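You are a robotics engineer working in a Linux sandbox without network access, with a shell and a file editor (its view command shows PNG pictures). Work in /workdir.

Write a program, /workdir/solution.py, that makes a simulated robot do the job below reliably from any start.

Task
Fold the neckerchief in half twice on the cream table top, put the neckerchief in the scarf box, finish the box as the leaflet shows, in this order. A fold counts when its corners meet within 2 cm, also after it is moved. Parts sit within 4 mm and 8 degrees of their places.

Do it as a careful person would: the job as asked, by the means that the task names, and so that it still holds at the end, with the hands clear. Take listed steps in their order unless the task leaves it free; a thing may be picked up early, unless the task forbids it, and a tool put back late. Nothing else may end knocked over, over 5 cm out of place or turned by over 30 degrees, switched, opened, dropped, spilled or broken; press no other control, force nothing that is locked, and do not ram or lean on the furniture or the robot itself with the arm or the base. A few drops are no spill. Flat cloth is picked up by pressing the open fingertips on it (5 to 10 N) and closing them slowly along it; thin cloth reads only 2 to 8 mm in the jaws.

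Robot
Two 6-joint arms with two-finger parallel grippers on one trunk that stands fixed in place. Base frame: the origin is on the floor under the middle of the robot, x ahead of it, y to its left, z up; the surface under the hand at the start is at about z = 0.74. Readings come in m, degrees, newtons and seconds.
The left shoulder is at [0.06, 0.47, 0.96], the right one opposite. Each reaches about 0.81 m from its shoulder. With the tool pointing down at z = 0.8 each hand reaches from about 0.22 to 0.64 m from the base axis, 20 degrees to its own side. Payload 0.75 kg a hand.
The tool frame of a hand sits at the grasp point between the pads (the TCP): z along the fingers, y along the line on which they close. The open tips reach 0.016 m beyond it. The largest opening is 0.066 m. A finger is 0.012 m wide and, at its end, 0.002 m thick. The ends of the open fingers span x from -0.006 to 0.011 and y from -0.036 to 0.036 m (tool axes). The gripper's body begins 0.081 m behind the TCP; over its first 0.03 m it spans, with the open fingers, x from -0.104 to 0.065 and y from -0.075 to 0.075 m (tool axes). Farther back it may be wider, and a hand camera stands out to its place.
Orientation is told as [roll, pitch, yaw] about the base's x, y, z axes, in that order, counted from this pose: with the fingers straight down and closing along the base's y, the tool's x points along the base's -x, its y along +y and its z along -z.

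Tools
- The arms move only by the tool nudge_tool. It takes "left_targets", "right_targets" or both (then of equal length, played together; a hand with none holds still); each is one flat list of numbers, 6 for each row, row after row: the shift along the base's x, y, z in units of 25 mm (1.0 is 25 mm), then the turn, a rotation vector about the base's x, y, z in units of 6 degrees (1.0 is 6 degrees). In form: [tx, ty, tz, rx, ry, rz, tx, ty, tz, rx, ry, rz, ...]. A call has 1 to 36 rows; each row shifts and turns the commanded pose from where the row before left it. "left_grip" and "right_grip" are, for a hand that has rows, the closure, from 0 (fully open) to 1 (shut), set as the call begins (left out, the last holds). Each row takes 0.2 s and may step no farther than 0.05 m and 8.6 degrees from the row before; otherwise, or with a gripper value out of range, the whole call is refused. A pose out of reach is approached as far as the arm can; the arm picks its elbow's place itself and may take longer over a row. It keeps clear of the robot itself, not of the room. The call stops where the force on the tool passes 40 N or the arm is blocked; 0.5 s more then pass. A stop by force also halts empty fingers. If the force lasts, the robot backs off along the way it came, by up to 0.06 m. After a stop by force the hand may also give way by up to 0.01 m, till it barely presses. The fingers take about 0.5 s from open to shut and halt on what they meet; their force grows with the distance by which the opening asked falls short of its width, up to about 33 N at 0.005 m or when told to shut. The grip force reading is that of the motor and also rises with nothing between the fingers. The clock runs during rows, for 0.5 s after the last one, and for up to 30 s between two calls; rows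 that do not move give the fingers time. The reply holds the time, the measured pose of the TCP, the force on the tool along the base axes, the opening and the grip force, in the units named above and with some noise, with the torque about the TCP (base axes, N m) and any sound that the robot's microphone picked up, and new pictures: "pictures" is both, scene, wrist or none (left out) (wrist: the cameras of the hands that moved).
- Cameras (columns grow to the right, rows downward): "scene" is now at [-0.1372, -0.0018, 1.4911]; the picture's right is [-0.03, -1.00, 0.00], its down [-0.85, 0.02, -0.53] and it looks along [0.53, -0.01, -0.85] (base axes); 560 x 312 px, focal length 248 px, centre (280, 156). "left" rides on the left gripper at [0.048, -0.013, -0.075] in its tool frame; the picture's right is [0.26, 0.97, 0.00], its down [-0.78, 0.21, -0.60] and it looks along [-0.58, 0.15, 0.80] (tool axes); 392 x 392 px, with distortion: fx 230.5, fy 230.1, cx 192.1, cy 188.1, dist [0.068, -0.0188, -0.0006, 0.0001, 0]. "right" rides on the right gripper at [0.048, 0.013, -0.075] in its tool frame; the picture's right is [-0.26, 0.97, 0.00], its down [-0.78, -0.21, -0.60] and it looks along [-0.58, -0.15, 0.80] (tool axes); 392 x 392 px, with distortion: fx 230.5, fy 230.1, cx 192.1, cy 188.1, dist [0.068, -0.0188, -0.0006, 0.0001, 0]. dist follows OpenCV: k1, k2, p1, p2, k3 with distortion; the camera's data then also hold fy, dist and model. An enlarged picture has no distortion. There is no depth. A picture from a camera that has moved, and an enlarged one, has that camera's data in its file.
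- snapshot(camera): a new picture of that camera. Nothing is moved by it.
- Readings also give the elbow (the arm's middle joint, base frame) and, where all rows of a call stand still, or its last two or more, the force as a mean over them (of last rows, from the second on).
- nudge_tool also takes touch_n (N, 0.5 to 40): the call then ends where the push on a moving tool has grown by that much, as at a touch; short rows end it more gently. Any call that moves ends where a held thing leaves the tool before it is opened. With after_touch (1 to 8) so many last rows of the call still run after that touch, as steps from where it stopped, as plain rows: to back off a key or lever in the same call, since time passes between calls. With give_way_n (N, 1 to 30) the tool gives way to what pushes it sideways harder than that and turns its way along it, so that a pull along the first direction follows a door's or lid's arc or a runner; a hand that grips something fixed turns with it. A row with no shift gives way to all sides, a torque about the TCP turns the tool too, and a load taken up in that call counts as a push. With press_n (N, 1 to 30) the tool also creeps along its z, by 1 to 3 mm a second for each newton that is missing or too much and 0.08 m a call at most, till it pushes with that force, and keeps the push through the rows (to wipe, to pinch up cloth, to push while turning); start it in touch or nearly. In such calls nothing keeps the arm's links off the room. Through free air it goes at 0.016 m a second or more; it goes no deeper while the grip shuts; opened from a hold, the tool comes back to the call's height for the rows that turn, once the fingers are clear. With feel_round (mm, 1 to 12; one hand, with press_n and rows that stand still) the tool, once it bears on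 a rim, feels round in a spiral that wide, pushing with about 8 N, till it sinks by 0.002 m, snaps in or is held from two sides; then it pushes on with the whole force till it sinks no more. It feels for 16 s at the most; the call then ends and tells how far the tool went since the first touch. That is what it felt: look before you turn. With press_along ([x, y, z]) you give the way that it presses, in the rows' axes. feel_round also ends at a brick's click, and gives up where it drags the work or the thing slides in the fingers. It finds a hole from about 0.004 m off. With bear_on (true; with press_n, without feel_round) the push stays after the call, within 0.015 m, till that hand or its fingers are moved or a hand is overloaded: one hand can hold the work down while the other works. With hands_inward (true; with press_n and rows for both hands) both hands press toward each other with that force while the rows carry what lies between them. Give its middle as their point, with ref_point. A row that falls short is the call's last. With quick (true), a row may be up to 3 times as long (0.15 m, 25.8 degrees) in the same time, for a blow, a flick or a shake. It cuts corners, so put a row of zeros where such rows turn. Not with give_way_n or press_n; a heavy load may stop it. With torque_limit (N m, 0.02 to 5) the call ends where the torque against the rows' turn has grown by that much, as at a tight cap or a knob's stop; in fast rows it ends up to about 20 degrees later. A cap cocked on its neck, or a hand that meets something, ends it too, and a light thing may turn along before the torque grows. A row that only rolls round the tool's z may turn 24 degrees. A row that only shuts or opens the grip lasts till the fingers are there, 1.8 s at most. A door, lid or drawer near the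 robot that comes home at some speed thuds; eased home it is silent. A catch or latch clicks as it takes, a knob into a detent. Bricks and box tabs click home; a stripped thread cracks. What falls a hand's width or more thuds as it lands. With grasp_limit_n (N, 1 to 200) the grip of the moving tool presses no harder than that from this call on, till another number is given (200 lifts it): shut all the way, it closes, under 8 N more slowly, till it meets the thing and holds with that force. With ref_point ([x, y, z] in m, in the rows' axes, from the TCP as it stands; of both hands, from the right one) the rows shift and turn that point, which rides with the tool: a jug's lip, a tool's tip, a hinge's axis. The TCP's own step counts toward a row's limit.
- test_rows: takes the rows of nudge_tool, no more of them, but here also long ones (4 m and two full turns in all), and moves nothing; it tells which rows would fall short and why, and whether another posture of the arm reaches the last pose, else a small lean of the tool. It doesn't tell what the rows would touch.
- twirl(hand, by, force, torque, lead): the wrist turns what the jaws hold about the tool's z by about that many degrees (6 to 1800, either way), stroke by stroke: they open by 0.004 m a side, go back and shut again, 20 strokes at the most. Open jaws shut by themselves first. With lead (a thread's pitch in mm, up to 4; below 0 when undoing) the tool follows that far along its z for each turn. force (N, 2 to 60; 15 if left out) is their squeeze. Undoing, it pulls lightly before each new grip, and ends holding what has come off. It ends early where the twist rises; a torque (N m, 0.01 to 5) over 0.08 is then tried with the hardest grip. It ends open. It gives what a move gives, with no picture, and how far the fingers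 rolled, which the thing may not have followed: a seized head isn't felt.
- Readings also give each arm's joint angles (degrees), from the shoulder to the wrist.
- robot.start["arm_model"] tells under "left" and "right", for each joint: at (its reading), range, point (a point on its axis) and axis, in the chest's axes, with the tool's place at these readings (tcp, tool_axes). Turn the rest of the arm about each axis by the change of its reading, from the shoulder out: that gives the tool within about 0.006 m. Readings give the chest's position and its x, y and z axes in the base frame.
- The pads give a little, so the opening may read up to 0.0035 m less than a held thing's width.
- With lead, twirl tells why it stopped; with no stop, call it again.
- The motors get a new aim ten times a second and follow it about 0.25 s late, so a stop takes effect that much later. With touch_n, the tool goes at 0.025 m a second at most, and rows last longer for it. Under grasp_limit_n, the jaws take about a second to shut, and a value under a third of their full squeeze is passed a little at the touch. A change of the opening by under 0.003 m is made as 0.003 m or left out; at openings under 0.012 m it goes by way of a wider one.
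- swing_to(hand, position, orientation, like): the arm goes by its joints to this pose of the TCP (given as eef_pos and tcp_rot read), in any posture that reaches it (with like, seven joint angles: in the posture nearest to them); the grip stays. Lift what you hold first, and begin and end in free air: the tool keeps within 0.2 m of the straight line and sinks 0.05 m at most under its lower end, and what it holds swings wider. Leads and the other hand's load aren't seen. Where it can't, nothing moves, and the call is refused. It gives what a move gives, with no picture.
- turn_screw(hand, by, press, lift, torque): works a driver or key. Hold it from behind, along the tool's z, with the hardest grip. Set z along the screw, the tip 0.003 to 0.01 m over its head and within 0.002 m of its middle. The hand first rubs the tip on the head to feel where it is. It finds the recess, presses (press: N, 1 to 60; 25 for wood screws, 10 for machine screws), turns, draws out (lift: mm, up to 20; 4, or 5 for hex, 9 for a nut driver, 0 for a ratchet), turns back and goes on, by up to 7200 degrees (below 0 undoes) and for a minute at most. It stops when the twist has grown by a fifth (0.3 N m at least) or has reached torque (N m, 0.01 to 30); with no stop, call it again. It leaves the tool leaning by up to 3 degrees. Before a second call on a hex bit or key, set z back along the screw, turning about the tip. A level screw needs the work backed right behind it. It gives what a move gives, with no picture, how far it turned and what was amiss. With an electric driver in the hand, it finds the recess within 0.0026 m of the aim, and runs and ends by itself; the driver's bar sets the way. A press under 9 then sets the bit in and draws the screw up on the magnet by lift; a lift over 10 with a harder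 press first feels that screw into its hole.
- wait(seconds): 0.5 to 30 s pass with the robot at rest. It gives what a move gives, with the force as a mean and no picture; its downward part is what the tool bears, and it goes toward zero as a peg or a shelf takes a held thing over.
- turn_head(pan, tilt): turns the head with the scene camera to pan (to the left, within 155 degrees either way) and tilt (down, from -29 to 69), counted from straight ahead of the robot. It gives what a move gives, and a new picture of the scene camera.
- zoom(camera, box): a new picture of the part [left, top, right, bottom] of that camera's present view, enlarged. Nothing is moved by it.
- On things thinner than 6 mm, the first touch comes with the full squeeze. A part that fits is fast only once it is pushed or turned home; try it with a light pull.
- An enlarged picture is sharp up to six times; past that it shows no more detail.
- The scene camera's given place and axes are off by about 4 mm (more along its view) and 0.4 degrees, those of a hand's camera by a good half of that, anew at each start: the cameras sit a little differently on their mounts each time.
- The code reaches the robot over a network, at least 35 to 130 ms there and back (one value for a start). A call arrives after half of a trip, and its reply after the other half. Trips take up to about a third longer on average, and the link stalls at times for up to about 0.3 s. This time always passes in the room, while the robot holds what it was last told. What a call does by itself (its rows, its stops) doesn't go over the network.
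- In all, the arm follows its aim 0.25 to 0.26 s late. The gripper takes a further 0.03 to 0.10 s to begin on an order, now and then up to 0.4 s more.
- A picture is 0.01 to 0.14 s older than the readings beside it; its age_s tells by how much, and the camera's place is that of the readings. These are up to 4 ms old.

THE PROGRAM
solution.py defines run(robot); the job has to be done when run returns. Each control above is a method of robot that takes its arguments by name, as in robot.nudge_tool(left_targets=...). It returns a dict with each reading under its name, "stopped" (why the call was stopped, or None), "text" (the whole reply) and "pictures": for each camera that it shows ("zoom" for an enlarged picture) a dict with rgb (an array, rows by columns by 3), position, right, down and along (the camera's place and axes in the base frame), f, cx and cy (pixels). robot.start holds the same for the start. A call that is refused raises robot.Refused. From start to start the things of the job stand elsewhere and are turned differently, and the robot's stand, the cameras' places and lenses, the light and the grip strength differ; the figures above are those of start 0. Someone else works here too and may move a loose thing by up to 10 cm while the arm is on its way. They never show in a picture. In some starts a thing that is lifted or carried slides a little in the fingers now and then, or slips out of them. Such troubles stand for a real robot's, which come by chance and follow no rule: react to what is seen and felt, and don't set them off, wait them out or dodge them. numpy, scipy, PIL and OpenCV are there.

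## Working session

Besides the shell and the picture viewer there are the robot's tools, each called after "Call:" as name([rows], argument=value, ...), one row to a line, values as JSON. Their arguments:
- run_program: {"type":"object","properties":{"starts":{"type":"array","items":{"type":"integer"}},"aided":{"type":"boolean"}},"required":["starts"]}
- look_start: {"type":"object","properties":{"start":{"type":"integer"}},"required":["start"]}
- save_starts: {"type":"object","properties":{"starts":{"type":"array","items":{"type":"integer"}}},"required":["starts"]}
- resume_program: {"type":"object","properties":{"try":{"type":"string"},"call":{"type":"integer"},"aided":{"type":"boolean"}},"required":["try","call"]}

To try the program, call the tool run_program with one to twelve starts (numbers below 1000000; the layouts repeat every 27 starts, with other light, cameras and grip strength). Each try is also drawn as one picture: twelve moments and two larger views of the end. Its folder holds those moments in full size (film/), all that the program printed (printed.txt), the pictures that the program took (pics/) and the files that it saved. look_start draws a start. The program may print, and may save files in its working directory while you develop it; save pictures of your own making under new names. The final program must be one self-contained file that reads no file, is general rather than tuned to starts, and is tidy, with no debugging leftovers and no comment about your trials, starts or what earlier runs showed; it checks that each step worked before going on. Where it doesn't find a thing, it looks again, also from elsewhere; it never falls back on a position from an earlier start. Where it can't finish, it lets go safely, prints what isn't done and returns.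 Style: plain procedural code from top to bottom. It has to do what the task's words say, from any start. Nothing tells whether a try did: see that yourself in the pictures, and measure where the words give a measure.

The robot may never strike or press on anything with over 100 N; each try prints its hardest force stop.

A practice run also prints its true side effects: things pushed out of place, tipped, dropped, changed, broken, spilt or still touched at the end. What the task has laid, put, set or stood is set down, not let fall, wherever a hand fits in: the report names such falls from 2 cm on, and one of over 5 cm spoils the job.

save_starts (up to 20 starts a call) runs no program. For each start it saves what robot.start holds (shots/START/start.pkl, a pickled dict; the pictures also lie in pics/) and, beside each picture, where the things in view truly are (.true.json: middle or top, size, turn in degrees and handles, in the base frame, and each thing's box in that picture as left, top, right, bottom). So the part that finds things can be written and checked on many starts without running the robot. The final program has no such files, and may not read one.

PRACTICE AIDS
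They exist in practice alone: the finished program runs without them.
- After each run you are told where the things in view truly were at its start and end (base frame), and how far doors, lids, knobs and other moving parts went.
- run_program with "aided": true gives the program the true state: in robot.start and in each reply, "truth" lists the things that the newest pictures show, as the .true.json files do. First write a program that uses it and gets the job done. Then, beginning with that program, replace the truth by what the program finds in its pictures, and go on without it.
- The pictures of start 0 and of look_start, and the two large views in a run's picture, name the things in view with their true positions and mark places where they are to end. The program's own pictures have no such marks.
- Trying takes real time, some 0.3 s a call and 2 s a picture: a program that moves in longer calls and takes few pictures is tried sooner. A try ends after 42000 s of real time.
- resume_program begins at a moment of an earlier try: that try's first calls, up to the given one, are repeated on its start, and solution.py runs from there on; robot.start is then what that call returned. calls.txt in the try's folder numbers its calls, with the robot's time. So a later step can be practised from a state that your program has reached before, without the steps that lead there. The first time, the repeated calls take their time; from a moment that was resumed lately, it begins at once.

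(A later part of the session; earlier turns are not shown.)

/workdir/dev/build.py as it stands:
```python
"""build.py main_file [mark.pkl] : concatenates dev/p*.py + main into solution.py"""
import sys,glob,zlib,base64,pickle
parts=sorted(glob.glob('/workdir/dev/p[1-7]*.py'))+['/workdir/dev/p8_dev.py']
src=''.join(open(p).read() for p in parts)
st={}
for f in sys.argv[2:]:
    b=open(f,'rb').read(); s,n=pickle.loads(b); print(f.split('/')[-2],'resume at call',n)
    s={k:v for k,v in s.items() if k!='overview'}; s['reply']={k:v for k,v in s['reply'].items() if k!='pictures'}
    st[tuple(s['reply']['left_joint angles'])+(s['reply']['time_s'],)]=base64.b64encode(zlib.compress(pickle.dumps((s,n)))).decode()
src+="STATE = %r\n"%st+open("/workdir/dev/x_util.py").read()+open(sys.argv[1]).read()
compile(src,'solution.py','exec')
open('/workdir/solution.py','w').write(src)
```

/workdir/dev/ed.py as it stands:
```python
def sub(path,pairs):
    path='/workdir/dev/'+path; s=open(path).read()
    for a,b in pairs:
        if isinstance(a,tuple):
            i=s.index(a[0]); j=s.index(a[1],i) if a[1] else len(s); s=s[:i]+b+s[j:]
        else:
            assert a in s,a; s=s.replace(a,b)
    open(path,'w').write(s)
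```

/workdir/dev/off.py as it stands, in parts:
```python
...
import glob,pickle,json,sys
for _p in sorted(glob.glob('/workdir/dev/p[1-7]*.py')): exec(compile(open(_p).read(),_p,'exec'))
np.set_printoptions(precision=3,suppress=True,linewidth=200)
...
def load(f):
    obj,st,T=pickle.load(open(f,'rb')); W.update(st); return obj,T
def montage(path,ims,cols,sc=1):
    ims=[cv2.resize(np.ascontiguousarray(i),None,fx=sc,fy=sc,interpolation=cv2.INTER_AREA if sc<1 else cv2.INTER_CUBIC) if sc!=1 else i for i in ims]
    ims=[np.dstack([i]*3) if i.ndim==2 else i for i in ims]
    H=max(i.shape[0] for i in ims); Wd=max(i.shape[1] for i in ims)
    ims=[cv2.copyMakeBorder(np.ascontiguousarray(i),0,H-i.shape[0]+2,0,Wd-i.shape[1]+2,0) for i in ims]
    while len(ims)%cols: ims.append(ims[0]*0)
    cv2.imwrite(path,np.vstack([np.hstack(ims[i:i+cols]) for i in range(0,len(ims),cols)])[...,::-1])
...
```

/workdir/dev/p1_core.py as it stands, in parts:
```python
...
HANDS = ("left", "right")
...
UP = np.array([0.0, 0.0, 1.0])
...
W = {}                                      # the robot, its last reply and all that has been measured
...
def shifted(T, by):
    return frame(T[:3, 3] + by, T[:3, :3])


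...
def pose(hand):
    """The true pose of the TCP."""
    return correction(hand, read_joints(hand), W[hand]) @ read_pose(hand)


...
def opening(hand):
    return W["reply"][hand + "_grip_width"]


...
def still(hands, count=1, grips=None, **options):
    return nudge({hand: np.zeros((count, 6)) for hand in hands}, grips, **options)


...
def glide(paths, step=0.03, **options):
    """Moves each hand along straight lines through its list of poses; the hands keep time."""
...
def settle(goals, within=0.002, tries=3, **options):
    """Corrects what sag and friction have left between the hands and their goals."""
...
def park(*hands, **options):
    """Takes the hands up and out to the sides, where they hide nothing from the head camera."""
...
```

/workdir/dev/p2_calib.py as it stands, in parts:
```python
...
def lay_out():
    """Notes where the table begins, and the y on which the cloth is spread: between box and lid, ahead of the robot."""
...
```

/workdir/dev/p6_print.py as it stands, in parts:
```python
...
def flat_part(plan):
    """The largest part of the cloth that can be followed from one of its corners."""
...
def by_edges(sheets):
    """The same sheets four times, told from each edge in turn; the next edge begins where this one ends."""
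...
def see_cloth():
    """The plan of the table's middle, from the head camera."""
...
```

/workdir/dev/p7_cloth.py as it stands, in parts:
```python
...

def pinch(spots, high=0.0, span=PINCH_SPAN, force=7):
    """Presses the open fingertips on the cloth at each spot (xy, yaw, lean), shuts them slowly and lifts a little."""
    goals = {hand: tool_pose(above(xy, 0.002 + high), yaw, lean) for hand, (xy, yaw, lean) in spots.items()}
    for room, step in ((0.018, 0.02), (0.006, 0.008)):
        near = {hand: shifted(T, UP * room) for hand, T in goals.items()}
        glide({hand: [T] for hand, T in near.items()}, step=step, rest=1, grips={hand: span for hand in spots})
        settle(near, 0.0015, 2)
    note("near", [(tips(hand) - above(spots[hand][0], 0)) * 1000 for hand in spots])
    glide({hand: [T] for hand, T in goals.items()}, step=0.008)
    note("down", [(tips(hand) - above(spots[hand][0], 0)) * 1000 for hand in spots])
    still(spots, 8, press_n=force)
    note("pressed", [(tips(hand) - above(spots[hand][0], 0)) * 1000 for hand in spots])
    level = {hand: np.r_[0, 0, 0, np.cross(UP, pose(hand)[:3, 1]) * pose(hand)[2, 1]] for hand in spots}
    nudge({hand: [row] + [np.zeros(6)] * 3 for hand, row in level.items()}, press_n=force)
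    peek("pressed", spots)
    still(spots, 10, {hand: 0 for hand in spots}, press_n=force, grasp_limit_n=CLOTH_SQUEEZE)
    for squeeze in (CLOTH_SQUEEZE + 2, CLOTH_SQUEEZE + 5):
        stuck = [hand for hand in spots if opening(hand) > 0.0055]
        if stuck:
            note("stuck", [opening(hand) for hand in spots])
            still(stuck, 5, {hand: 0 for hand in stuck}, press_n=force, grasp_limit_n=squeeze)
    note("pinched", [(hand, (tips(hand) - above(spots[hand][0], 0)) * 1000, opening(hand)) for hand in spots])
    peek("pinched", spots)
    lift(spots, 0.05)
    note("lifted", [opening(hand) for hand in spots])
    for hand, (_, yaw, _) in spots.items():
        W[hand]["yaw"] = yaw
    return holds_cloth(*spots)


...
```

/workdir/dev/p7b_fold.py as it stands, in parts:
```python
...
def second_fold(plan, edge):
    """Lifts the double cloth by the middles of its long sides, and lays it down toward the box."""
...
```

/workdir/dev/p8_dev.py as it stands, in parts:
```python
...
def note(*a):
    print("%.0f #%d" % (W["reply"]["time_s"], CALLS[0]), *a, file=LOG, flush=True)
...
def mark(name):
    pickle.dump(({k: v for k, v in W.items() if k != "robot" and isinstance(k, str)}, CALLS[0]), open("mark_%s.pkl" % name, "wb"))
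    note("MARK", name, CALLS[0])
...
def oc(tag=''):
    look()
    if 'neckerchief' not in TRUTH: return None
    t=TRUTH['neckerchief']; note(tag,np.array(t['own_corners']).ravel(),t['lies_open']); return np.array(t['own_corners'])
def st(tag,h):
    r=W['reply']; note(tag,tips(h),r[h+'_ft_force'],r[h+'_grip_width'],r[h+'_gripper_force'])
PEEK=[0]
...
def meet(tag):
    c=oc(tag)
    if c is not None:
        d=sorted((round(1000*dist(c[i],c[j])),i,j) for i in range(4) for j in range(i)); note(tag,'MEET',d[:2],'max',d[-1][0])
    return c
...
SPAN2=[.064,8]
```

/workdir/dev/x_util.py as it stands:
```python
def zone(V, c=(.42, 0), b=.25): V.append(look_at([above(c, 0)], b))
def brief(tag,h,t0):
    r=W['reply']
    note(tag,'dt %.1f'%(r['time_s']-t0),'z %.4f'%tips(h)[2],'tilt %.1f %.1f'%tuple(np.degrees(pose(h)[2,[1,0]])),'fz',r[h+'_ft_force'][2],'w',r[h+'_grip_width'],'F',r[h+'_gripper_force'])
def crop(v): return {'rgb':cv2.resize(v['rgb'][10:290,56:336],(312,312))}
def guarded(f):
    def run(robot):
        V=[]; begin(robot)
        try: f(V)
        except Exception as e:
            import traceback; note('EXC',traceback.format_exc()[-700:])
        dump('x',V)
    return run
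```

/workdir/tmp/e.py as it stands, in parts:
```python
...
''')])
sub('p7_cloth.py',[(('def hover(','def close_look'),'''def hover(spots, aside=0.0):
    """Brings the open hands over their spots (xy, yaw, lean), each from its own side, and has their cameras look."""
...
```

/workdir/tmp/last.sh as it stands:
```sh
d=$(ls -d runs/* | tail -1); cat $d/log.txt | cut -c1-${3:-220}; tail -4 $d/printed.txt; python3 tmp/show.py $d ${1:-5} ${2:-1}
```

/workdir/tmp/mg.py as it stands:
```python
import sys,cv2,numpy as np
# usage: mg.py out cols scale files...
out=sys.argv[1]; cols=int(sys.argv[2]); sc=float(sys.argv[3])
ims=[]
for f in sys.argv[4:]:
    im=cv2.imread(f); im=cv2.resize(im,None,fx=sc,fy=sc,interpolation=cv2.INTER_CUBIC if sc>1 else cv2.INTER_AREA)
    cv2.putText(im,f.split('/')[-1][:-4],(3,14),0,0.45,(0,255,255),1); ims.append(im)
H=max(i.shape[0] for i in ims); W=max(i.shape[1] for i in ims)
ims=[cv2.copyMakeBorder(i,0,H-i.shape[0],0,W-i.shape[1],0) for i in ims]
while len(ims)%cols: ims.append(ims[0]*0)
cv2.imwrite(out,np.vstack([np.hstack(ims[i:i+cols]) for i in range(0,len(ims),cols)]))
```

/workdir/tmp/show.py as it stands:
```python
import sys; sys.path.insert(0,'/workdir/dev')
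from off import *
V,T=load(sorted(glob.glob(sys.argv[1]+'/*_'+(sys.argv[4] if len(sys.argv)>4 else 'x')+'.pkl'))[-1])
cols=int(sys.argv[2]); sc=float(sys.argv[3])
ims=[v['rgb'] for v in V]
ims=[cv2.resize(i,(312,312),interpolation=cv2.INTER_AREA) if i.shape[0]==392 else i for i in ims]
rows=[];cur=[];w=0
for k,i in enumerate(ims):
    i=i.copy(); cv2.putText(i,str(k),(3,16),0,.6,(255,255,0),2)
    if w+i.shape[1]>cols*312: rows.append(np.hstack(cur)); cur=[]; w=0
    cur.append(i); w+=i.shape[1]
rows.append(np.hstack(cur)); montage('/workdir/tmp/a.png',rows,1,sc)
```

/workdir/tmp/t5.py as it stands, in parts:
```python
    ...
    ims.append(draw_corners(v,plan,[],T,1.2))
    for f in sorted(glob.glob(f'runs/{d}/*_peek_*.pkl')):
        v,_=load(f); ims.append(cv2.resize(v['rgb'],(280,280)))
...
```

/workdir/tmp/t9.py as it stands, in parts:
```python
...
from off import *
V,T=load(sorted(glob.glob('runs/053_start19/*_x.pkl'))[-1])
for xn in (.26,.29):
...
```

```bash
cd /workdir; sh tmp/last.sh 5 1 260
```

```text
277 #145 resumed 145 ['stopped', 'text', 'time_s', 'left_eef_pos', 'left_tcp_rot', 'left_ft_force']
277 #147 line -0.045 -0.003918911925070129 0.21600000000000003
277 #148 middle [ 0.     0.448 -0.063 -1.332 -0.008  0.589]
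277 #148 middle [ 0.    -2.096 -3.656 -4.392 -4.055 -0.434]
277 #148 {'left': (array([0.504, 0.184]), -100.88311188451974, np.int64(0)), 'right': (array([ 0.445, -0.172]), 79.99775013508831, np.int64(0))}
285 #149 close look left [-3.838  0.678] 0.08
285 #149 close look right [-0.063 -1.132] 0.10
292 #155 near [array([-0.413, -1.105,  6.941]), array([ 0.385, -0.076,  6.927])]
293 #156 down [array([ 0.771, -2.061,  5.828]), array([ 0.801, -0.347,  3.591])]
295 #157 pressed [array([ 2.07 , -2.437, -0.112]), array([2.108, 0.494, 2.131])]
302 #159 pinched [('left', array([ 3.466, -3.745, -0.44 ]), 0.0021), ('right', array([5.003, 0.809, 2.125]), 0.0022)]
304 #160 lifted [0.0021, 0.0021]
309 #162  [ 0.203  0.15   0.788  0.227  0.149  0.787  0.206 -0.238  0.781  0.205 -0.234  0.783] 0.12
309 #162 hangA left [1 0] [array([  -2.3  ,   16.832, -175.659]), array([  21.7  ,   15.832, -176.659])]
309 #162 hangA right [3 2] [array([  -0.451,  -15.375, -183.053]), array([  -1.451,  -11.375, -181.053])]
309 #162 MARK hangA 162
312 #164 laid [ 0.297  0.159  0.741  0.299  0.16   0.741  0.281 -0.229  0.741  0.274 -0.222  0.741] 0.44
312 #164 laid MEET [(2, 1, 0), (10, 3, 2)] max 389
315 #166 ok True
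321 #169 fold1 [ 0.297  0.159  0.741  0.299  0.16   0.741  0.281 -0.229  0.741  0.274 -0.222  0.741] 0.5
321 #169 fold1 MEET [(2, 1, 0), (10, 3, 2)] max 389
321 #169 MARK fold1 169
321 #170 middle [0.    0.958 0.897 0.814 1.55 ]
321 #170 second [(np.float64(0.029139237302989174), {'left': (array([ 0.295, -0.032]), -183.91423256520716, np.int64(0)), 'right': (array([ 0.466, -0.045]), -3.038022914144129, np.int64(0))}), (np.float64(inf), {'right': (array([ 0.295, -0.032]), 176.085767434
331 #172 close look left [-4.847  2.234] 0.04
337 #174 close look right [-5.162 -0.359] 0.02
344 #180 near [array([-2.272, -0.431,  8.66 ]), array([-0.599,  0.112,  8.127])]
345 #181 down [array([ 0.167, -5.033,  8.922]), array([0.133, 3.247, 4.877])]
347 #182 pressed [array([ 1.192, -6.25 ,  0.423]), array([2.379, 5.   , 2.813])]
356 #186 stuck [0.0132, 0.0126]
357 #187 stuck [0.0132, 0.0126]
359 #188 pinched [('left', array([ 5.079, -7.045, -0.272]), 0.0125), ('right', array([5.663, 7.431, 2.395]), 0.0111)]
361 #191 lifted [0.0118, 0.0106]
361 #191 bar 0.16802292464363866 0.1708637132615172
365 #192 hangB [array([0.265, 0.108, 0.956]), array([0.436, 0.124, 0.954])] [0.0118, 0.0108] [np.float64(1.496036634959607), np.float64(48.527553699690834)]
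365 #193 hangB [0.274 0.124 0.777 0.422 0.105 0.741 0.404 0.054 0.741 0.254 0.114 0.795] 0.12
365 #193 MARK hangB 193
369 #195 laid2 [0.261 0.059 0.741 0.429 0.071 0.741 0.401 0.015 0.741 0.244 0.012 0.741] 0.3
369 #195 laid2 MEET [(50, 3, 0), (63, 2, 1)] max 194
369 #195 MARK laid2 195
373 #197 ok True
381 #200 fold2 [0.263 0.059 0.741 0.43  0.071 0.741 0.4   0.015 0.741 0.243 0.012 0.741] 0.33
381 #200 fold2 MEET [(51, 3, 0), (64, 2, 1)] max 196
381 #201 MARK fold2 201
```

View /workdir/tmp/a.png

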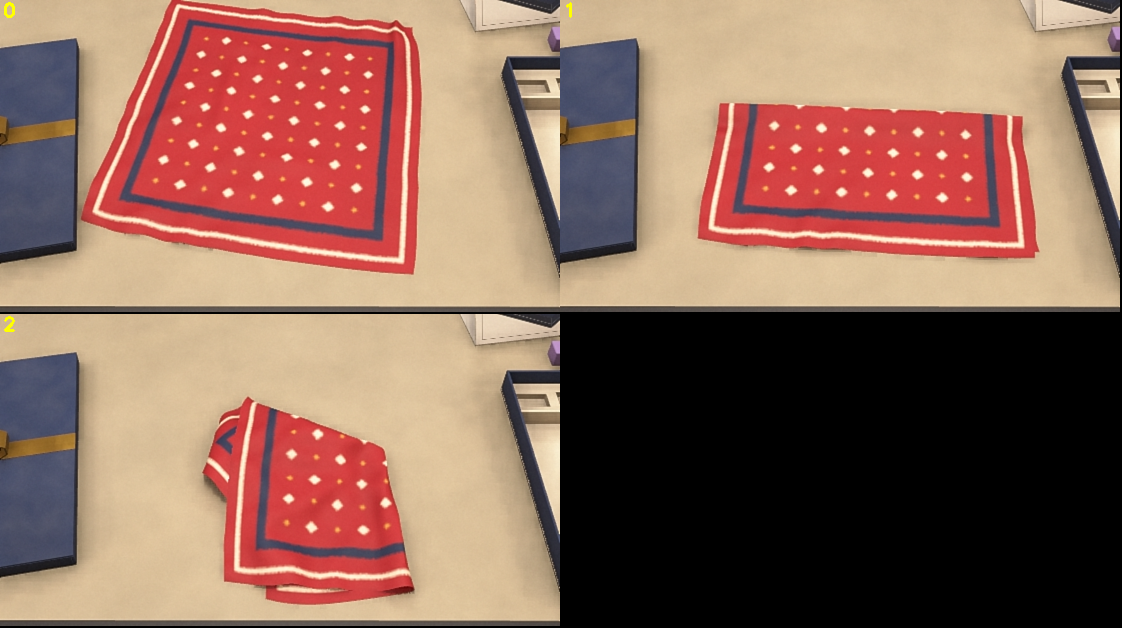

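```bash
cd /workdir; cat > tmp/pk.py <<'E'
import sys; sys.path.insert(0,'/workdir/dev')
from off import *
ims=[]
for f in sorted(glob.glob(sys.argv[1]+'/*_peek_*.pkl')):
    v,T=load(f); im=v['rgb'][20:260,76:316].copy(); im=cv2.resize(im,None,fx=1.5,fy=1.5,interpolation=cv2.INTER_CUBIC); cv2.putText(im,f.split('/')[-1][:-4].replace('peek_',''),(3,16),0,.5,(255,255,0),1); ims.append(im)
    print(f.split('/')[-1],W['reply'][v['camera']+'_gripper_force'],W['reply'][v['camera']+'_grip_width'],W['reply'][v['camera']+'_ft_force'])
montage('/workdir/tmp/a.png',ims,4,float(sys.argv[2]) if len(sys.argv)>2 else 1)
E
python3 tmp/pk.py runs/057_start19; cat runs/055_start19/log.txt | cut -c1-200
```

```text
184_peek_pressed_left.pkl 0.2 0.0631 [-5.0, 11.2, 9.4]
185_peek_pressed_right.pkl 0.4 0.0631 [-9.8, -11.0, 10.4]
189_peek_pinched_left.pkl 9.7 0.0125 [0.3, -0.1, 10.8]
190_peek_pinched_right.pkl 11.7 0.0111 [1.4, 0.8, 9.9]
322 #175 resumed 175 ['stopped', 'text', 'time_s', 'left_eef_pos', 'left_tcp_rot', 'left_ft_force']
322 #177 before [ 0.297  0.199  0.741  0.298  0.197  0.741  0.289 -0.195  0.741  0.278 -0.185  0.741] 0.5
334 #183 near [array([0.754, 0.151, 9.094])]
335 #184 down [array([-1.086,  3.305,  0.928])]
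338 #185 pressed [array([ 1.452, -0.028, -0.316])]
346 #187 pinched [('left', array([ 3.929, -2.428,  0.065]), 0.0076)]
347 #188 lifted [0.0032]
347 #189  [ 0.275  0.166  0.741  0.277  0.165  0.741  0.274 -0.175  0.741  0.259 -0.153  0.741] 0.46
347 #189 DRAWN 0.064 7 [-33. -32.  20.  32.] 0.0032
359 #196 after [ 0.269  0.154  0.741  0.271  0.153  0.741  0.273 -0.175  0.741  0.259 -0.153  0.741] 0.46
359 #196 after MEET [(2, 1, 0), (26, 3, 2)] max 329
359 #198 before [ 0.269  0.154  0.741  0.271  0.153  0.741  0.273 -0.175  0.741  0.259 -0.153  0.741] 0.46
370 #203 near [array([ 0.17 , -0.869,  8.096])]
371 #204 down [array([ 0.243, -1.41 ,  4.795])]
373 #205 pressed [array([ 3.202, -5.841, -0.067])]
381 #207 pinched [('left', array([  6.26 , -11.531,  -0.691]), 0.0064)]
383 #208 lifted [0.0034]
383 #209  [ 0.246  0.127  0.741  0.25   0.13   0.741  0.243 -0.132  0.741  0.234 -0.106  0.741] 0.42
383 #209 DRAWN 0.064 12 [-27. -23.  43.  47.] 0.0034
394 #216 after [ 0.247  0.126  0.741  0.25   0.13   0.741  0.244 -0.134  0.741  0.234 -0.108  0.741] 0.42
394 #216 after MEET [(5, 1, 0), (28, 3, 2)] max 264
394 #218 before [ 0.247  0.126  0.741  0.25   0.13   0.741  0.244 -0.134  0.741  0.234 -0.108  0.741] 0.42
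408 #225 near [array([ 2.116, -1.094,  6.691])]
409 #226 down [array([ 2.452, -1.639,  6.583])]
411 #227 pressed [array([ 2.897, -2.316, -1.743])]
420 #229 pinched [('left', array([ 2.932, -1.134, -2.038]), 0.0454)]
422 #230 lifted [0.0235]
422 #231  [ 0.247  0.126  0.741  0.25   0.13   0.741  0.244 -0.134  0.741  0.234 -0.108  0.741] 0.42
422 #231 DRAWN 0.054 9 [0. 0. 0. 0.] 0.0235
434 #238 after [ 0.247  0.126  0.741  0.25   0.13   0.741  0.244 -0.134  0.741  0.234 -0.108  0.741] 0.42
434 #238 after MEET [(5, 1, 0), (28, 3, 2)] max 264
```

View /workdir/tmp/a.png

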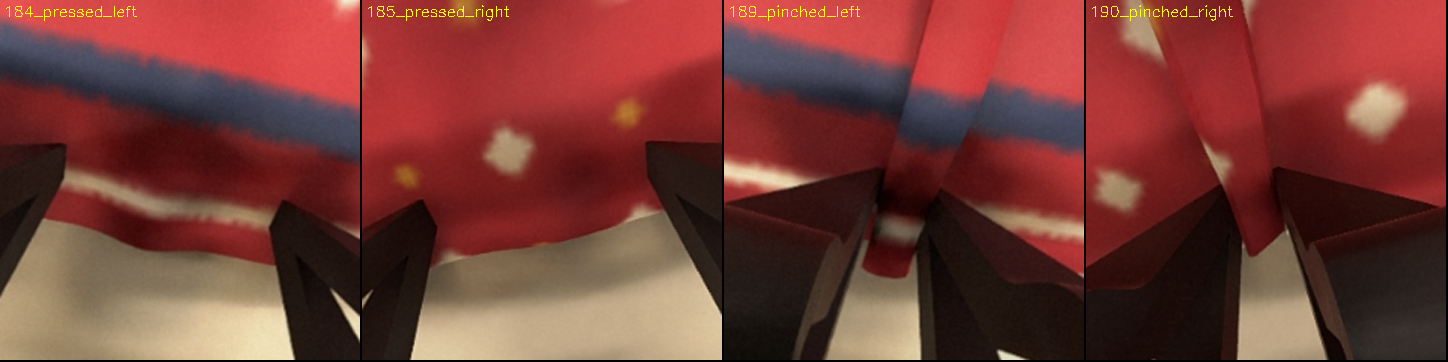

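```bash
cd /workdir
python3 - <<'E'
import sys; sys.path.insert(0,'dev')
from ed import sub
sub('p7_cloth.py',[
('def pinch(spots,','''def come_down(goals, span):
    """Lowers the hands to their goals in steps that never go back up, so that the joints' friction keeps its way."""
    for attempt in range(3):
        glide({hand: [shifted(T, UP * 0.04)] for hand, T in goals.items()}, step=0.02, grips={hand: span for hand in goals})
        for room in (0.029, 0.021, 0.015, 0.01, 0.006, 0.003):
            glide({hand: [shifted(T, UP * min(room, pose(hand)[2, 3] - T[2, 3] - 0.0015))] for hand, T in goals.items()}, step=0.015)
            note("room", room, [(pose(hand) - T)[:3, 3] * 1000 for hand, T in goals.items()])
        if all(abs((pose(hand) - T)[:3, 3] @ T[:3, 1]) < 0.002 for hand, T in goals.items()):
            break


def pinch(spots,'''),
(('    for room, step in ((0.018','    still(spots, 8, press_n=force)'),'''    come_down(goals, span)
'''),
])
E
cat > dev/m_x.py <<'E'
@guarded
def run(V):
    lay_out()
    plan=see_cloth(); V.append(plan['view'])
    E=by_edges(flat_part(plan)); edge=[e for e in E if (3,0) in e and (3,2) in e][0]
    PEEK[0]=1
    ok=second_fold(plan,edge); note('ok',ok)
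    park(*HANDS); meet('fold2'); V.append(see_cloth()['view']); mark('fold2')
E
python3 dev/build.py dev/m_x.py runs/057_start19/mark_fold1.pkl
```

```text
057_start19 resume at call 169
```

Call:
resume_program(try="057_start19", call=169, aided=true)

```text
start 19: the program ran to its end; ended at 380 s after 34 calls; force stops 0; side effects: none; picture: runs/058_start19/film.png
truly, at the start (base frame, m): neckerchief middle [0.389, -0.093, 0.758], its own corners [[0.377, -0.002, 0.741], [0.346, -0.112, 0.741], [0.334, -0.251, 0.741], [0.467, -0.023, 0.741]], 25% lying open; cream table top top [0.56, -0.05, 0.74], turned -90.0 degrees; scarf box top [0.359, -0.435, 0.744], turned -90.0 degrees; scarf box lid middle [0.416, 0.382, 0.766], turned -80.0 degrees; scent bottle middle [0.715, 0.47, 0.756], turned -85.0 degrees; cedar block middle [0.382, 0.162, 0.755], turned -165.0 degrees; ring case middle [0.647, 0.144, 0.755], turned 137.0 degrees; guest soap middle [0.582, -0.187, 0.754], turned -100.0 degrees; lip balm middle [0.594, -0.357, 0.754], turned -74.0 degrees; scarf box middle [0.39, -0.435, 0.76], turned -90.0 degrees
truly, at the end (base frame, m): neckerchief middle [0.371, -0.022, 0.749], its own corners [[0.244, 0.041, 0.741], [0.363, 0.098, 0.741], [0.346, 0.06, 0.742], [0.245, 0.037, 0.741]], 30% lying open; cream table top top [0.56, -0.05, 0.74], turned -90.0 degrees; scarf box top [0.359, -0.435, 0.744], turned -90.0 degrees; scarf box lid middle [0.416, 0.382, 0.766], turned -80.0 degrees; scent bottle middle [0.715, 0.47, 0.756], turned -85.0 degrees; cedar block middle [0.305, 0.549, 0.755], turned -90.0 degrees; ring case middle [0.622, 0.473, 0.755], turned -180.0 degrees; guest soap middle [0.601, -0.411, 0.754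], turned -90.0 degrees; lip balm middle [0.596, -0.464, 0.754], turned -91.0 degrees; scarf box middle [0.39, -0.435, 0.76], turned -90.0 degrees
```

```bash
cd /workdir; sh tmp/last.sh 5 1 200
```

```text
321 #169 resumed 169 ['stopped', 'text', 'time_s', 'left_eef_pos', 'left_tcp_rot', 'left_ft_force']
321 #172 middle [0.    0.223 0.201 0.616 1.496]
321 #172 second [(np.float64(0.030572270414394448), {'left': (array([ 0.295, -0.031]), -183.9034916987274, np.int64(0)), 'right': (array([ 0.466, -0.045]), -3.2268524115594985, np.int64(0))}), (np.flo
331 #174 close look left [-4.916  2.178] 0.04
337 #176 close look right [-5.34  -0.217] 0.02
339 #178 room 0.029 [array([ 1.419,  1.722, 29.683]), array([ 2.027,  0.458, 32.968])]
340 #179 room 0.021 [array([-2.439,  3.218, 16.951]), array([ 0.074,  0.049, 23.887])]
341 #180 room 0.015 [array([-1.636, -0.203, 13.787]), array([-0.597, -0.643, 15.508])]
342 #181 room 0.01 [array([-0.139, -3.184, 10.947]), array([-2.897, -2.318,  5.667])]
343 #182 room 0.006 [array([-0.845, -2.105,  9.355]), array([-0.505,  0.807,  5.127])]
344 #183 room 0.003 [array([-1.771,  0.449,  3.954]), array([-0.454,  0.989,  2.637])]
346 #184 pressed [array([-0.381, -0.671, -0.299]), array([2.158, 3.882, 2.402])]
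355 #188 stuck [0.0133, 0.0036]
357 #189 stuck [0.0133, 0.0036]
358 #190 pinched [('left', array([ 2.354, -1.336, -0.291]), 0.0119), ('right', array([5.11 , 5.782, 2.364]), 0.0036)]
360 #193 lifted [0.0106, 0.0036]
360 #193 bar 0.17065152401772954 0.17082420180447438
365 #194 hangB [array([0.262, 0.111, 0.955]), array([0.437, 0.124, 0.952])] [0.0108, 0.0039] [np.float64(0.9526321845457347), np.float64(48.93696897434197)]
365 #195 hangB [0.25  0.11  0.796 0.354 0.12  0.741 0.344 0.072 0.741 0.271 0.107 0.772] 0.1
365 #195 MARK hangB 195
368 #197 laid2 [0.242 0.039 0.741 0.362 0.097 0.741 0.346 0.06  0.743 0.245 0.036 0.741] 0.28
368 #197 laid2 MEET [(4, 3, 0), (40, 2, 1)] max 133
368 #197 MARK laid2 197
372 #199 ok True
380 #202 fold2 [0.244 0.041 0.741 0.363 0.098 0.741 0.346 0.06  0.742 0.245 0.037 0.741] 0.3
380 #202 fold2 MEET [(4, 3, 0), (42, 2, 1)] max 133
380 #203 MARK fold2 203
```

View /workdir/tmp/a.png

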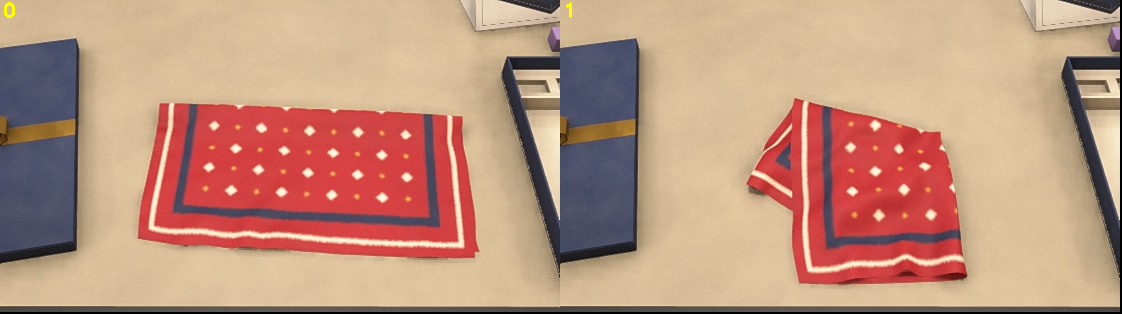

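```bash
cd /workdir; python3 tmp/pk.py runs/058_start19; cp tmp/a.png tmp/b.png; ls runs/055_start19/*.pkl; python3 tmp/mg.py tmp/c.png 4 0.9 $(ls runs/055_start19/pics/*left.png | head -8); python3 - <<'E'
import cv2,numpy as np
a=cv2.imread('/workdir/tmp/b.png'); b=cv2.imread('/workdir/tmp/c.png'); w=max(a.shape[1],b.shape[1])
cv2.imwrite('/workdir/tmp/a.png',np.vstack([cv2.copyMakeBorder(i,0,0,0,w-i.shape[1],0) for i in (a,b)]))
E
grep -h -i "hang\|MEET\|laid" runs/034*/log.txt runs/035*/log.txt runs/036*/log.txt | cut -c1-200
```

```text
186_peek_pressed_left.pkl 0.2 0.0631 [-1.2, 0.3, 10.9]
187_peek_pressed_right.pkl 0.1 0.0631 [-11.7, -11.2, 10.7]
191_peek_pinched_left.pkl 10.5 0.0119 [-1.5, 2.6, 9.6]
192_peek_pinched_right.pkl 10.7 0.0036 [0.6, -0.5, 11.6]
runs/055_start19/239_x.pkl
360 #184 hang [0.263 0.112 0.815 0.301 0.088 0.817 0.279 0.093 0.786 0.273 0.093 0.81 ] 0.09
360 #185 MARK hang 185
365 #187 laid [ 0.263  0.023  0.741  0.283 -0.008  0.741  0.254 -0.012  0.743  0.248 -0.044  0.741] 0.26
365 #187 MARK laid 187
367 #187 hang [0.265 0.117 0.825 0.221 0.077 0.825 0.223 0.104 0.799 0.226 0.111 0.824] 0.1
367 #188 MARK hang2 188
374 #193 laid [0.437 0.135 0.741 0.424 0.101 0.745 0.355 0.098 0.741 0.363 0.104 0.745] 0.27
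374 #193 MARK laid 193
```

View /workdir/tmp/a.png

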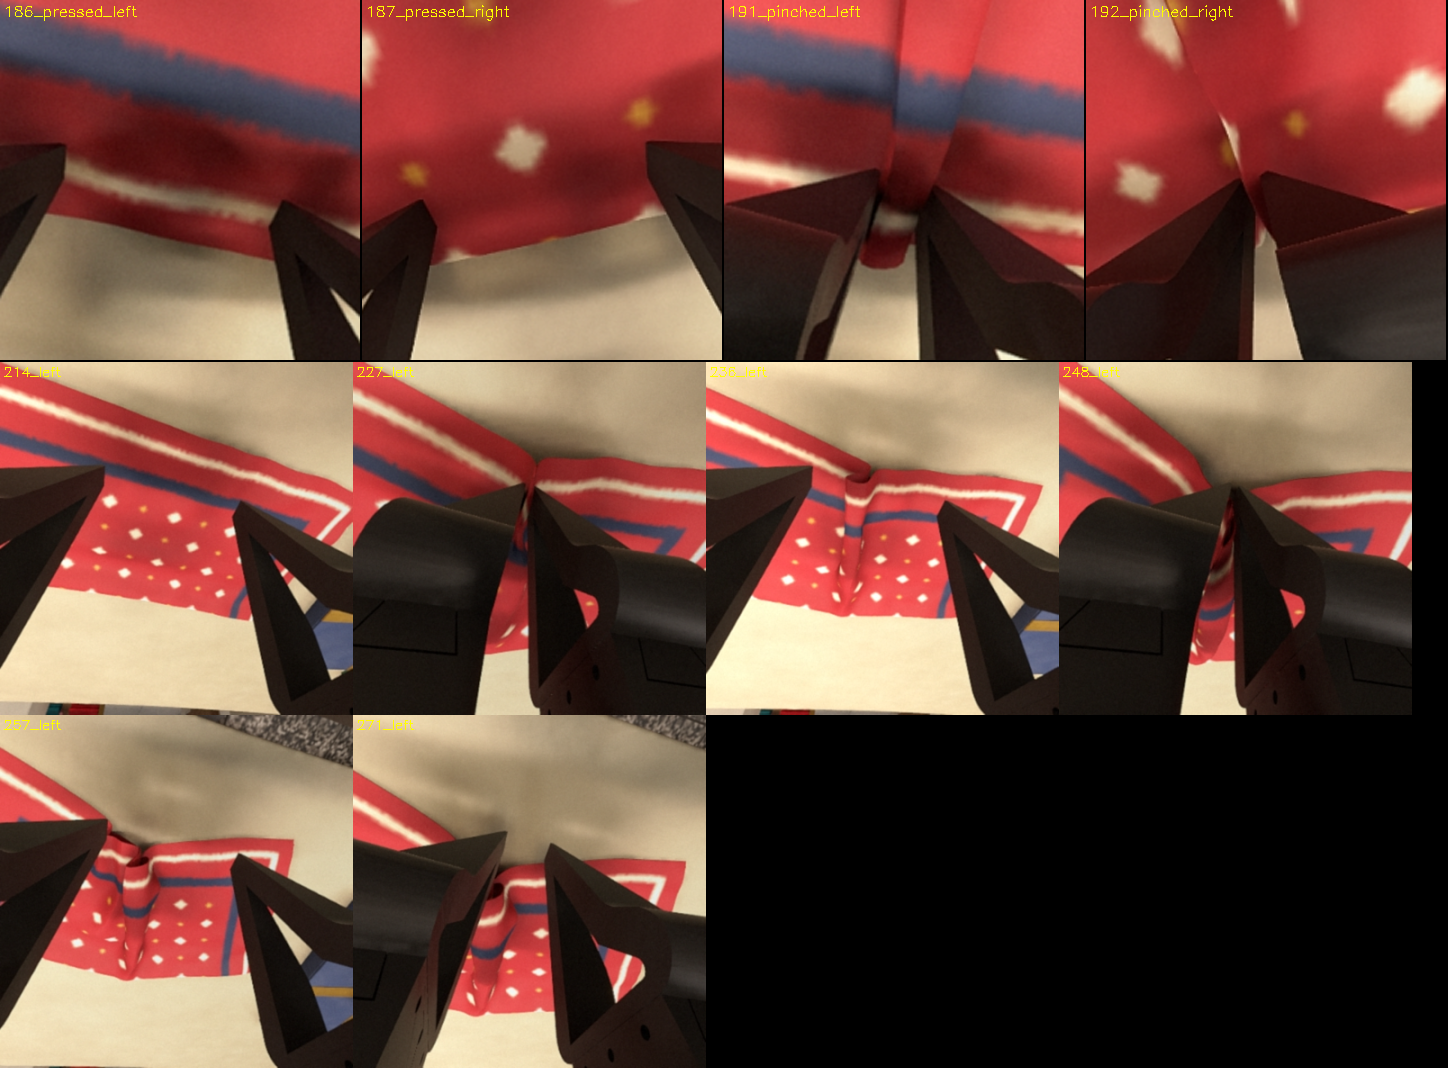

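```bash
cd /workdir; cat > dev/m_x.py <<'E'
import os
def pick(options):
    try:
        k=len(os.listdir('/workdir/runs'))
    except Exception as e:
        k=int(time.time()*7); note('no dir',os.getcwd(),e)
    note('PICK',k,options[k%len(options)]); return options[k%len(options)]
@guarded
def run(V):
    lay_out(); SPAN2[:]=pick([(.047,13),(.055,13),(.051,9)])
    plan=see_cloth()
    E=by_edges(flat_part(plan)); edge=[e for e in E if (3,0) in e and (3,2) in e][0]
    PEEK[0]=1
    ok=second_fold(plan,edge); note('ok',ok)
    park(*HANDS); meet('fold2'); V.append(see_cloth()['view']); mark('fold2')
E
python3 - <<'E'
import sys; sys.path.insert(0,'dev')
from ed import sub
sub('p7_cloth.py',[('''            note("room", room, [(pose(hand) - T)[:3, 3] * 1000 for hand, T in goals.items()])
''',''),('''        if all(abs((pose(hand) - T)''','''        note("down", [(pose(hand) - T)[:3, 3] * 1000 for hand, T in goals.items()])
        if all(abs((pose(hand) - T)'''),('''    note("lifted", [opening(hand) for hand in spots])
''','''    note("lifted", [opening(hand) for hand in spots])
    oc("lifted")
''')])
E
python3 dev/build.py dev/m_x.py runs/057_start19/mark_fold1.pkl
cat > tmp/many.py <<'E'
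import sys,re; sys.path.insert(0,'/workdir/dev')
from off import *
n=int(sys.argv[1]); pat=sys.argv[2]; ims=[]
for d in sorted(glob.glob('/workdir/runs/*'))[-n:]:
    print('==',d.split('/')[-1])
    L=open(d+'/log.txt').read()
    for l in L.split('\n'):
        if re.search(pat+'|!!|PICK|no dir',l): print(re.sub(r'array|np.float64|np.int64','',re.sub(' +',' ',l))[:230])
    if 'EXC' in L: print(L[L.index('EXC'):][-500:])
    for f in sorted(glob.glob(d+'/*_x.pkl'))[-1:]:
        for v in load(f)[0]:
            im=v['rgb'].copy(); im=cv2.resize(im,(312,312),interpolation=cv2.INTER_AREA) if im.shape[0]==392 else im
            cv2.putText(im,d.split('/')[-1],(3,16),0,.5,(255,255,0),1); ims.append(im)
if ims: montage('/workdir/tmp/a.png',ims,int(sys.argv[3]) if len(sys.argv)>3 else 3,float(sys.argv[4]) if len(sys.argv)>4 else .8)
E
```

```text
057_start19 resume at call 169
```

Call:
resume_program(try="057_start19", call=169, aided=true)

```text
start 19: the program ran to its end; ended at 381 s after 35 calls; force stops 0; side effects: none; picture: runs/059_start19/film.png
truly, at the start (base frame, m): neckerchief middle [0.389, -0.093, 0.758], its own corners [[0.377, -0.002, 0.741], [0.346, -0.112, 0.741], [0.334, -0.251, 0.741], [0.467, -0.023, 0.741]], 25% lying open; cream table top top [0.56, -0.05, 0.74], turned -90.0 degrees; scarf box top [0.359, -0.435, 0.744], turned -90.0 degrees; scarf box lid middle [0.416, 0.382, 0.766], turned -80.0 degrees; scent bottle middle [0.715, 0.47, 0.756], turned -85.0 degrees; cedar block middle [0.382, 0.162, 0.755], turned -165.0 degrees; ring case middle [0.647, 0.144, 0.755], turned 137.0 degrees; guest soap middle [0.582, -0.187, 0.754], turned -100.0 degrees; lip balm middle [0.594, -0.357, 0.754], turned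 -74.0 degrees; scarf box middle [0.39, -0.435, 0.76], turned -90.0 degrees
truly, at the end (base frame, m): neckerchief middle [0.368, -0.028, 0.748], its own corners [[0.249, 0.047, 0.741], [0.381, 0.075, 0.741], [0.348, 0.052, 0.741], [0.231, -0.004, 0.742]], 29% lying open; cream table top top [0.56, -0.05, 0.74], turned -90.0 degrees; scarf box top [0.359, -0.435, 0.744], turned -90.0 degrees; scarf box lid middle [0.416, 0.382, 0.766], turned -80.0 degrees; scent bottle middle [0.715, 0.47, 0.756], turned -85.0 degrees; cedar block middle [0.305, 0.549, 0.755], turned -90.0 degrees; ring case middle [0.622, 0.473, 0.755], turned -180.0 degrees; guest soap middle [0.601, -0.411, 0.754], turned -90.0 degrees; lip balm middle [0.596, -0.464, 0.754], turned -91.0 degrees; scarf box middle [0.39, -0.435, 0.76], turned -90.0 degrees
```

Call:
resume_program(try="057_start19", call=169, aided=true)

```text
start 19: the program ran to its end; ended at 379 s after 34 calls; force stops 0; side effects: none; picture: runs/060_start19/film.png
truly, at the start (base frame, m): neckerchief middle [0.389, -0.093, 0.758], its own corners [[0.377, -0.002, 0.741], [0.346, -0.112, 0.741], [0.334, -0.251, 0.741], [0.467, -0.023, 0.741]], 25% lying open; cream table top top [0.56, -0.05, 0.74], turned -90.0 degrees; scarf box top [0.359, -0.435, 0.744], turned -90.0 degrees; scarf box lid middle [0.416, 0.382, 0.766], turned -80.0 degrees; scent bottle middle [0.715, 0.47, 0.756], turned -85.0 degrees; cedar block middle [0.382, 0.162, 0.755], turned -165.0 degrees; ring case middle [0.647, 0.144, 0.755], turned 137.0 degrees; guest soap middle [0.582, -0.187, 0.754], turned -100.0 degrees; lip balm middle [0.594, -0.357, 0.754], turned -74.0 degrees; scarf box middle [0.39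, -0.435, 0.76], turned -90.0 degrees
truly, at the end (base frame, m): neckerchief middle [0.376, -0.024, 0.748], its own corners [[0.268, 0.066, 0.741], [0.38, 0.074, 0.741], [0.388, 0.036, 0.741], [0.236, 0.014, 0.742]], 32% lying open; cream table top top [0.56, -0.05, 0.74], turned -90.0 degrees; scarf box top [0.359, -0.435, 0.744], turned -90.0 degrees; scarf box lid middle [0.416, 0.382, 0.766], turned -80.0 degrees; scent bottle middle [0.715, 0.47, 0.756], turned -85.0 degrees; cedar block middle [0.305, 0.549, 0.755], turned -90.0 degrees; ring case middle [0.622, 0.473, 0.755], turned -180.0 degrees; guest soap middle [0.601, -0.411, 0.754], turned -90.0 degrees; lip balm middle [0.596, -0.464, 0.754], turned -91.0 degrees; scarf box middle [0.39, -0.435, 0.76], turned -90.0 degrees
```

```bash
cd /workdir; python3 tmp/many.py 2 'down|pinched|stuck|lifted|hangB \[ ?0|MEET'
```

```text
== 059_start19
321 #171 PICK 79 (0.055, 13)
344 #183 down [([-0.9 , 0.248, 2.927]), ([-0.025, 0.132, 2.658])]
354 #188 stuck [0.0062, 0.0129]
357 #189 stuck [0.0021, 0.0113]
358 #190 pinched [('left', ([ 5.754, -4.723, -0.59 ]), 0.0021), ('right', ([7.868, 9.305, 2.512]), 0.0049)]
360 #193 lifted [0.002, 0.0035]
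360 #194 lifted [ 0.295 0.138 0.741 0.299 0.144 0.741 0.291 -0.22 0.741 0.276 -0.196 0.741] 0.45
365 #196 hangB [0.245 0.114 0.794 0.371 0.093 0.741 0.355 0.06 0.741 0.263 0.112 0.777] 0.1
368 #198 laid2 MEET [(40, 2, 1), (59, 3, 0)] max 168
380 #203 fold2 MEET [(40, 2, 1), (54, 3, 0)] max 170
== 060_start19
321 #171 PICK 80 (0.051, 9)
344 #183 down [([ 0.358, -0.527, 4.286]), ([-0.765, 1.412, 3.163])]
355 #188 stuck [0.0022, 0.008]
357 #189 pinched [('left', ([ 3.932, -3.26 , -0.475]), 0.0022), ('right', ([6.134, 6.222, 2.36 ]), 0.0043)]
359 #192 lifted [0.0022, 0.0042]
359 #193 lifted [ 0.311 0.148 0.741 0.313 0.152 0.741 0.293 -0.225 0.741 0.273 -0.198 0.741] 0.46
364 #195 hangB [0.258 0.122 0.78 0.383 0.095 0.742 0.388 0.071 0.741 0.263 0.109 0.778] 0.09
366 #197 laid2 MEET [(39, 2, 1), (62, 3, 0)] max 156
379 #202 fold2 MEET [(39, 2, 1), (61, 3, 0)] max 156
```

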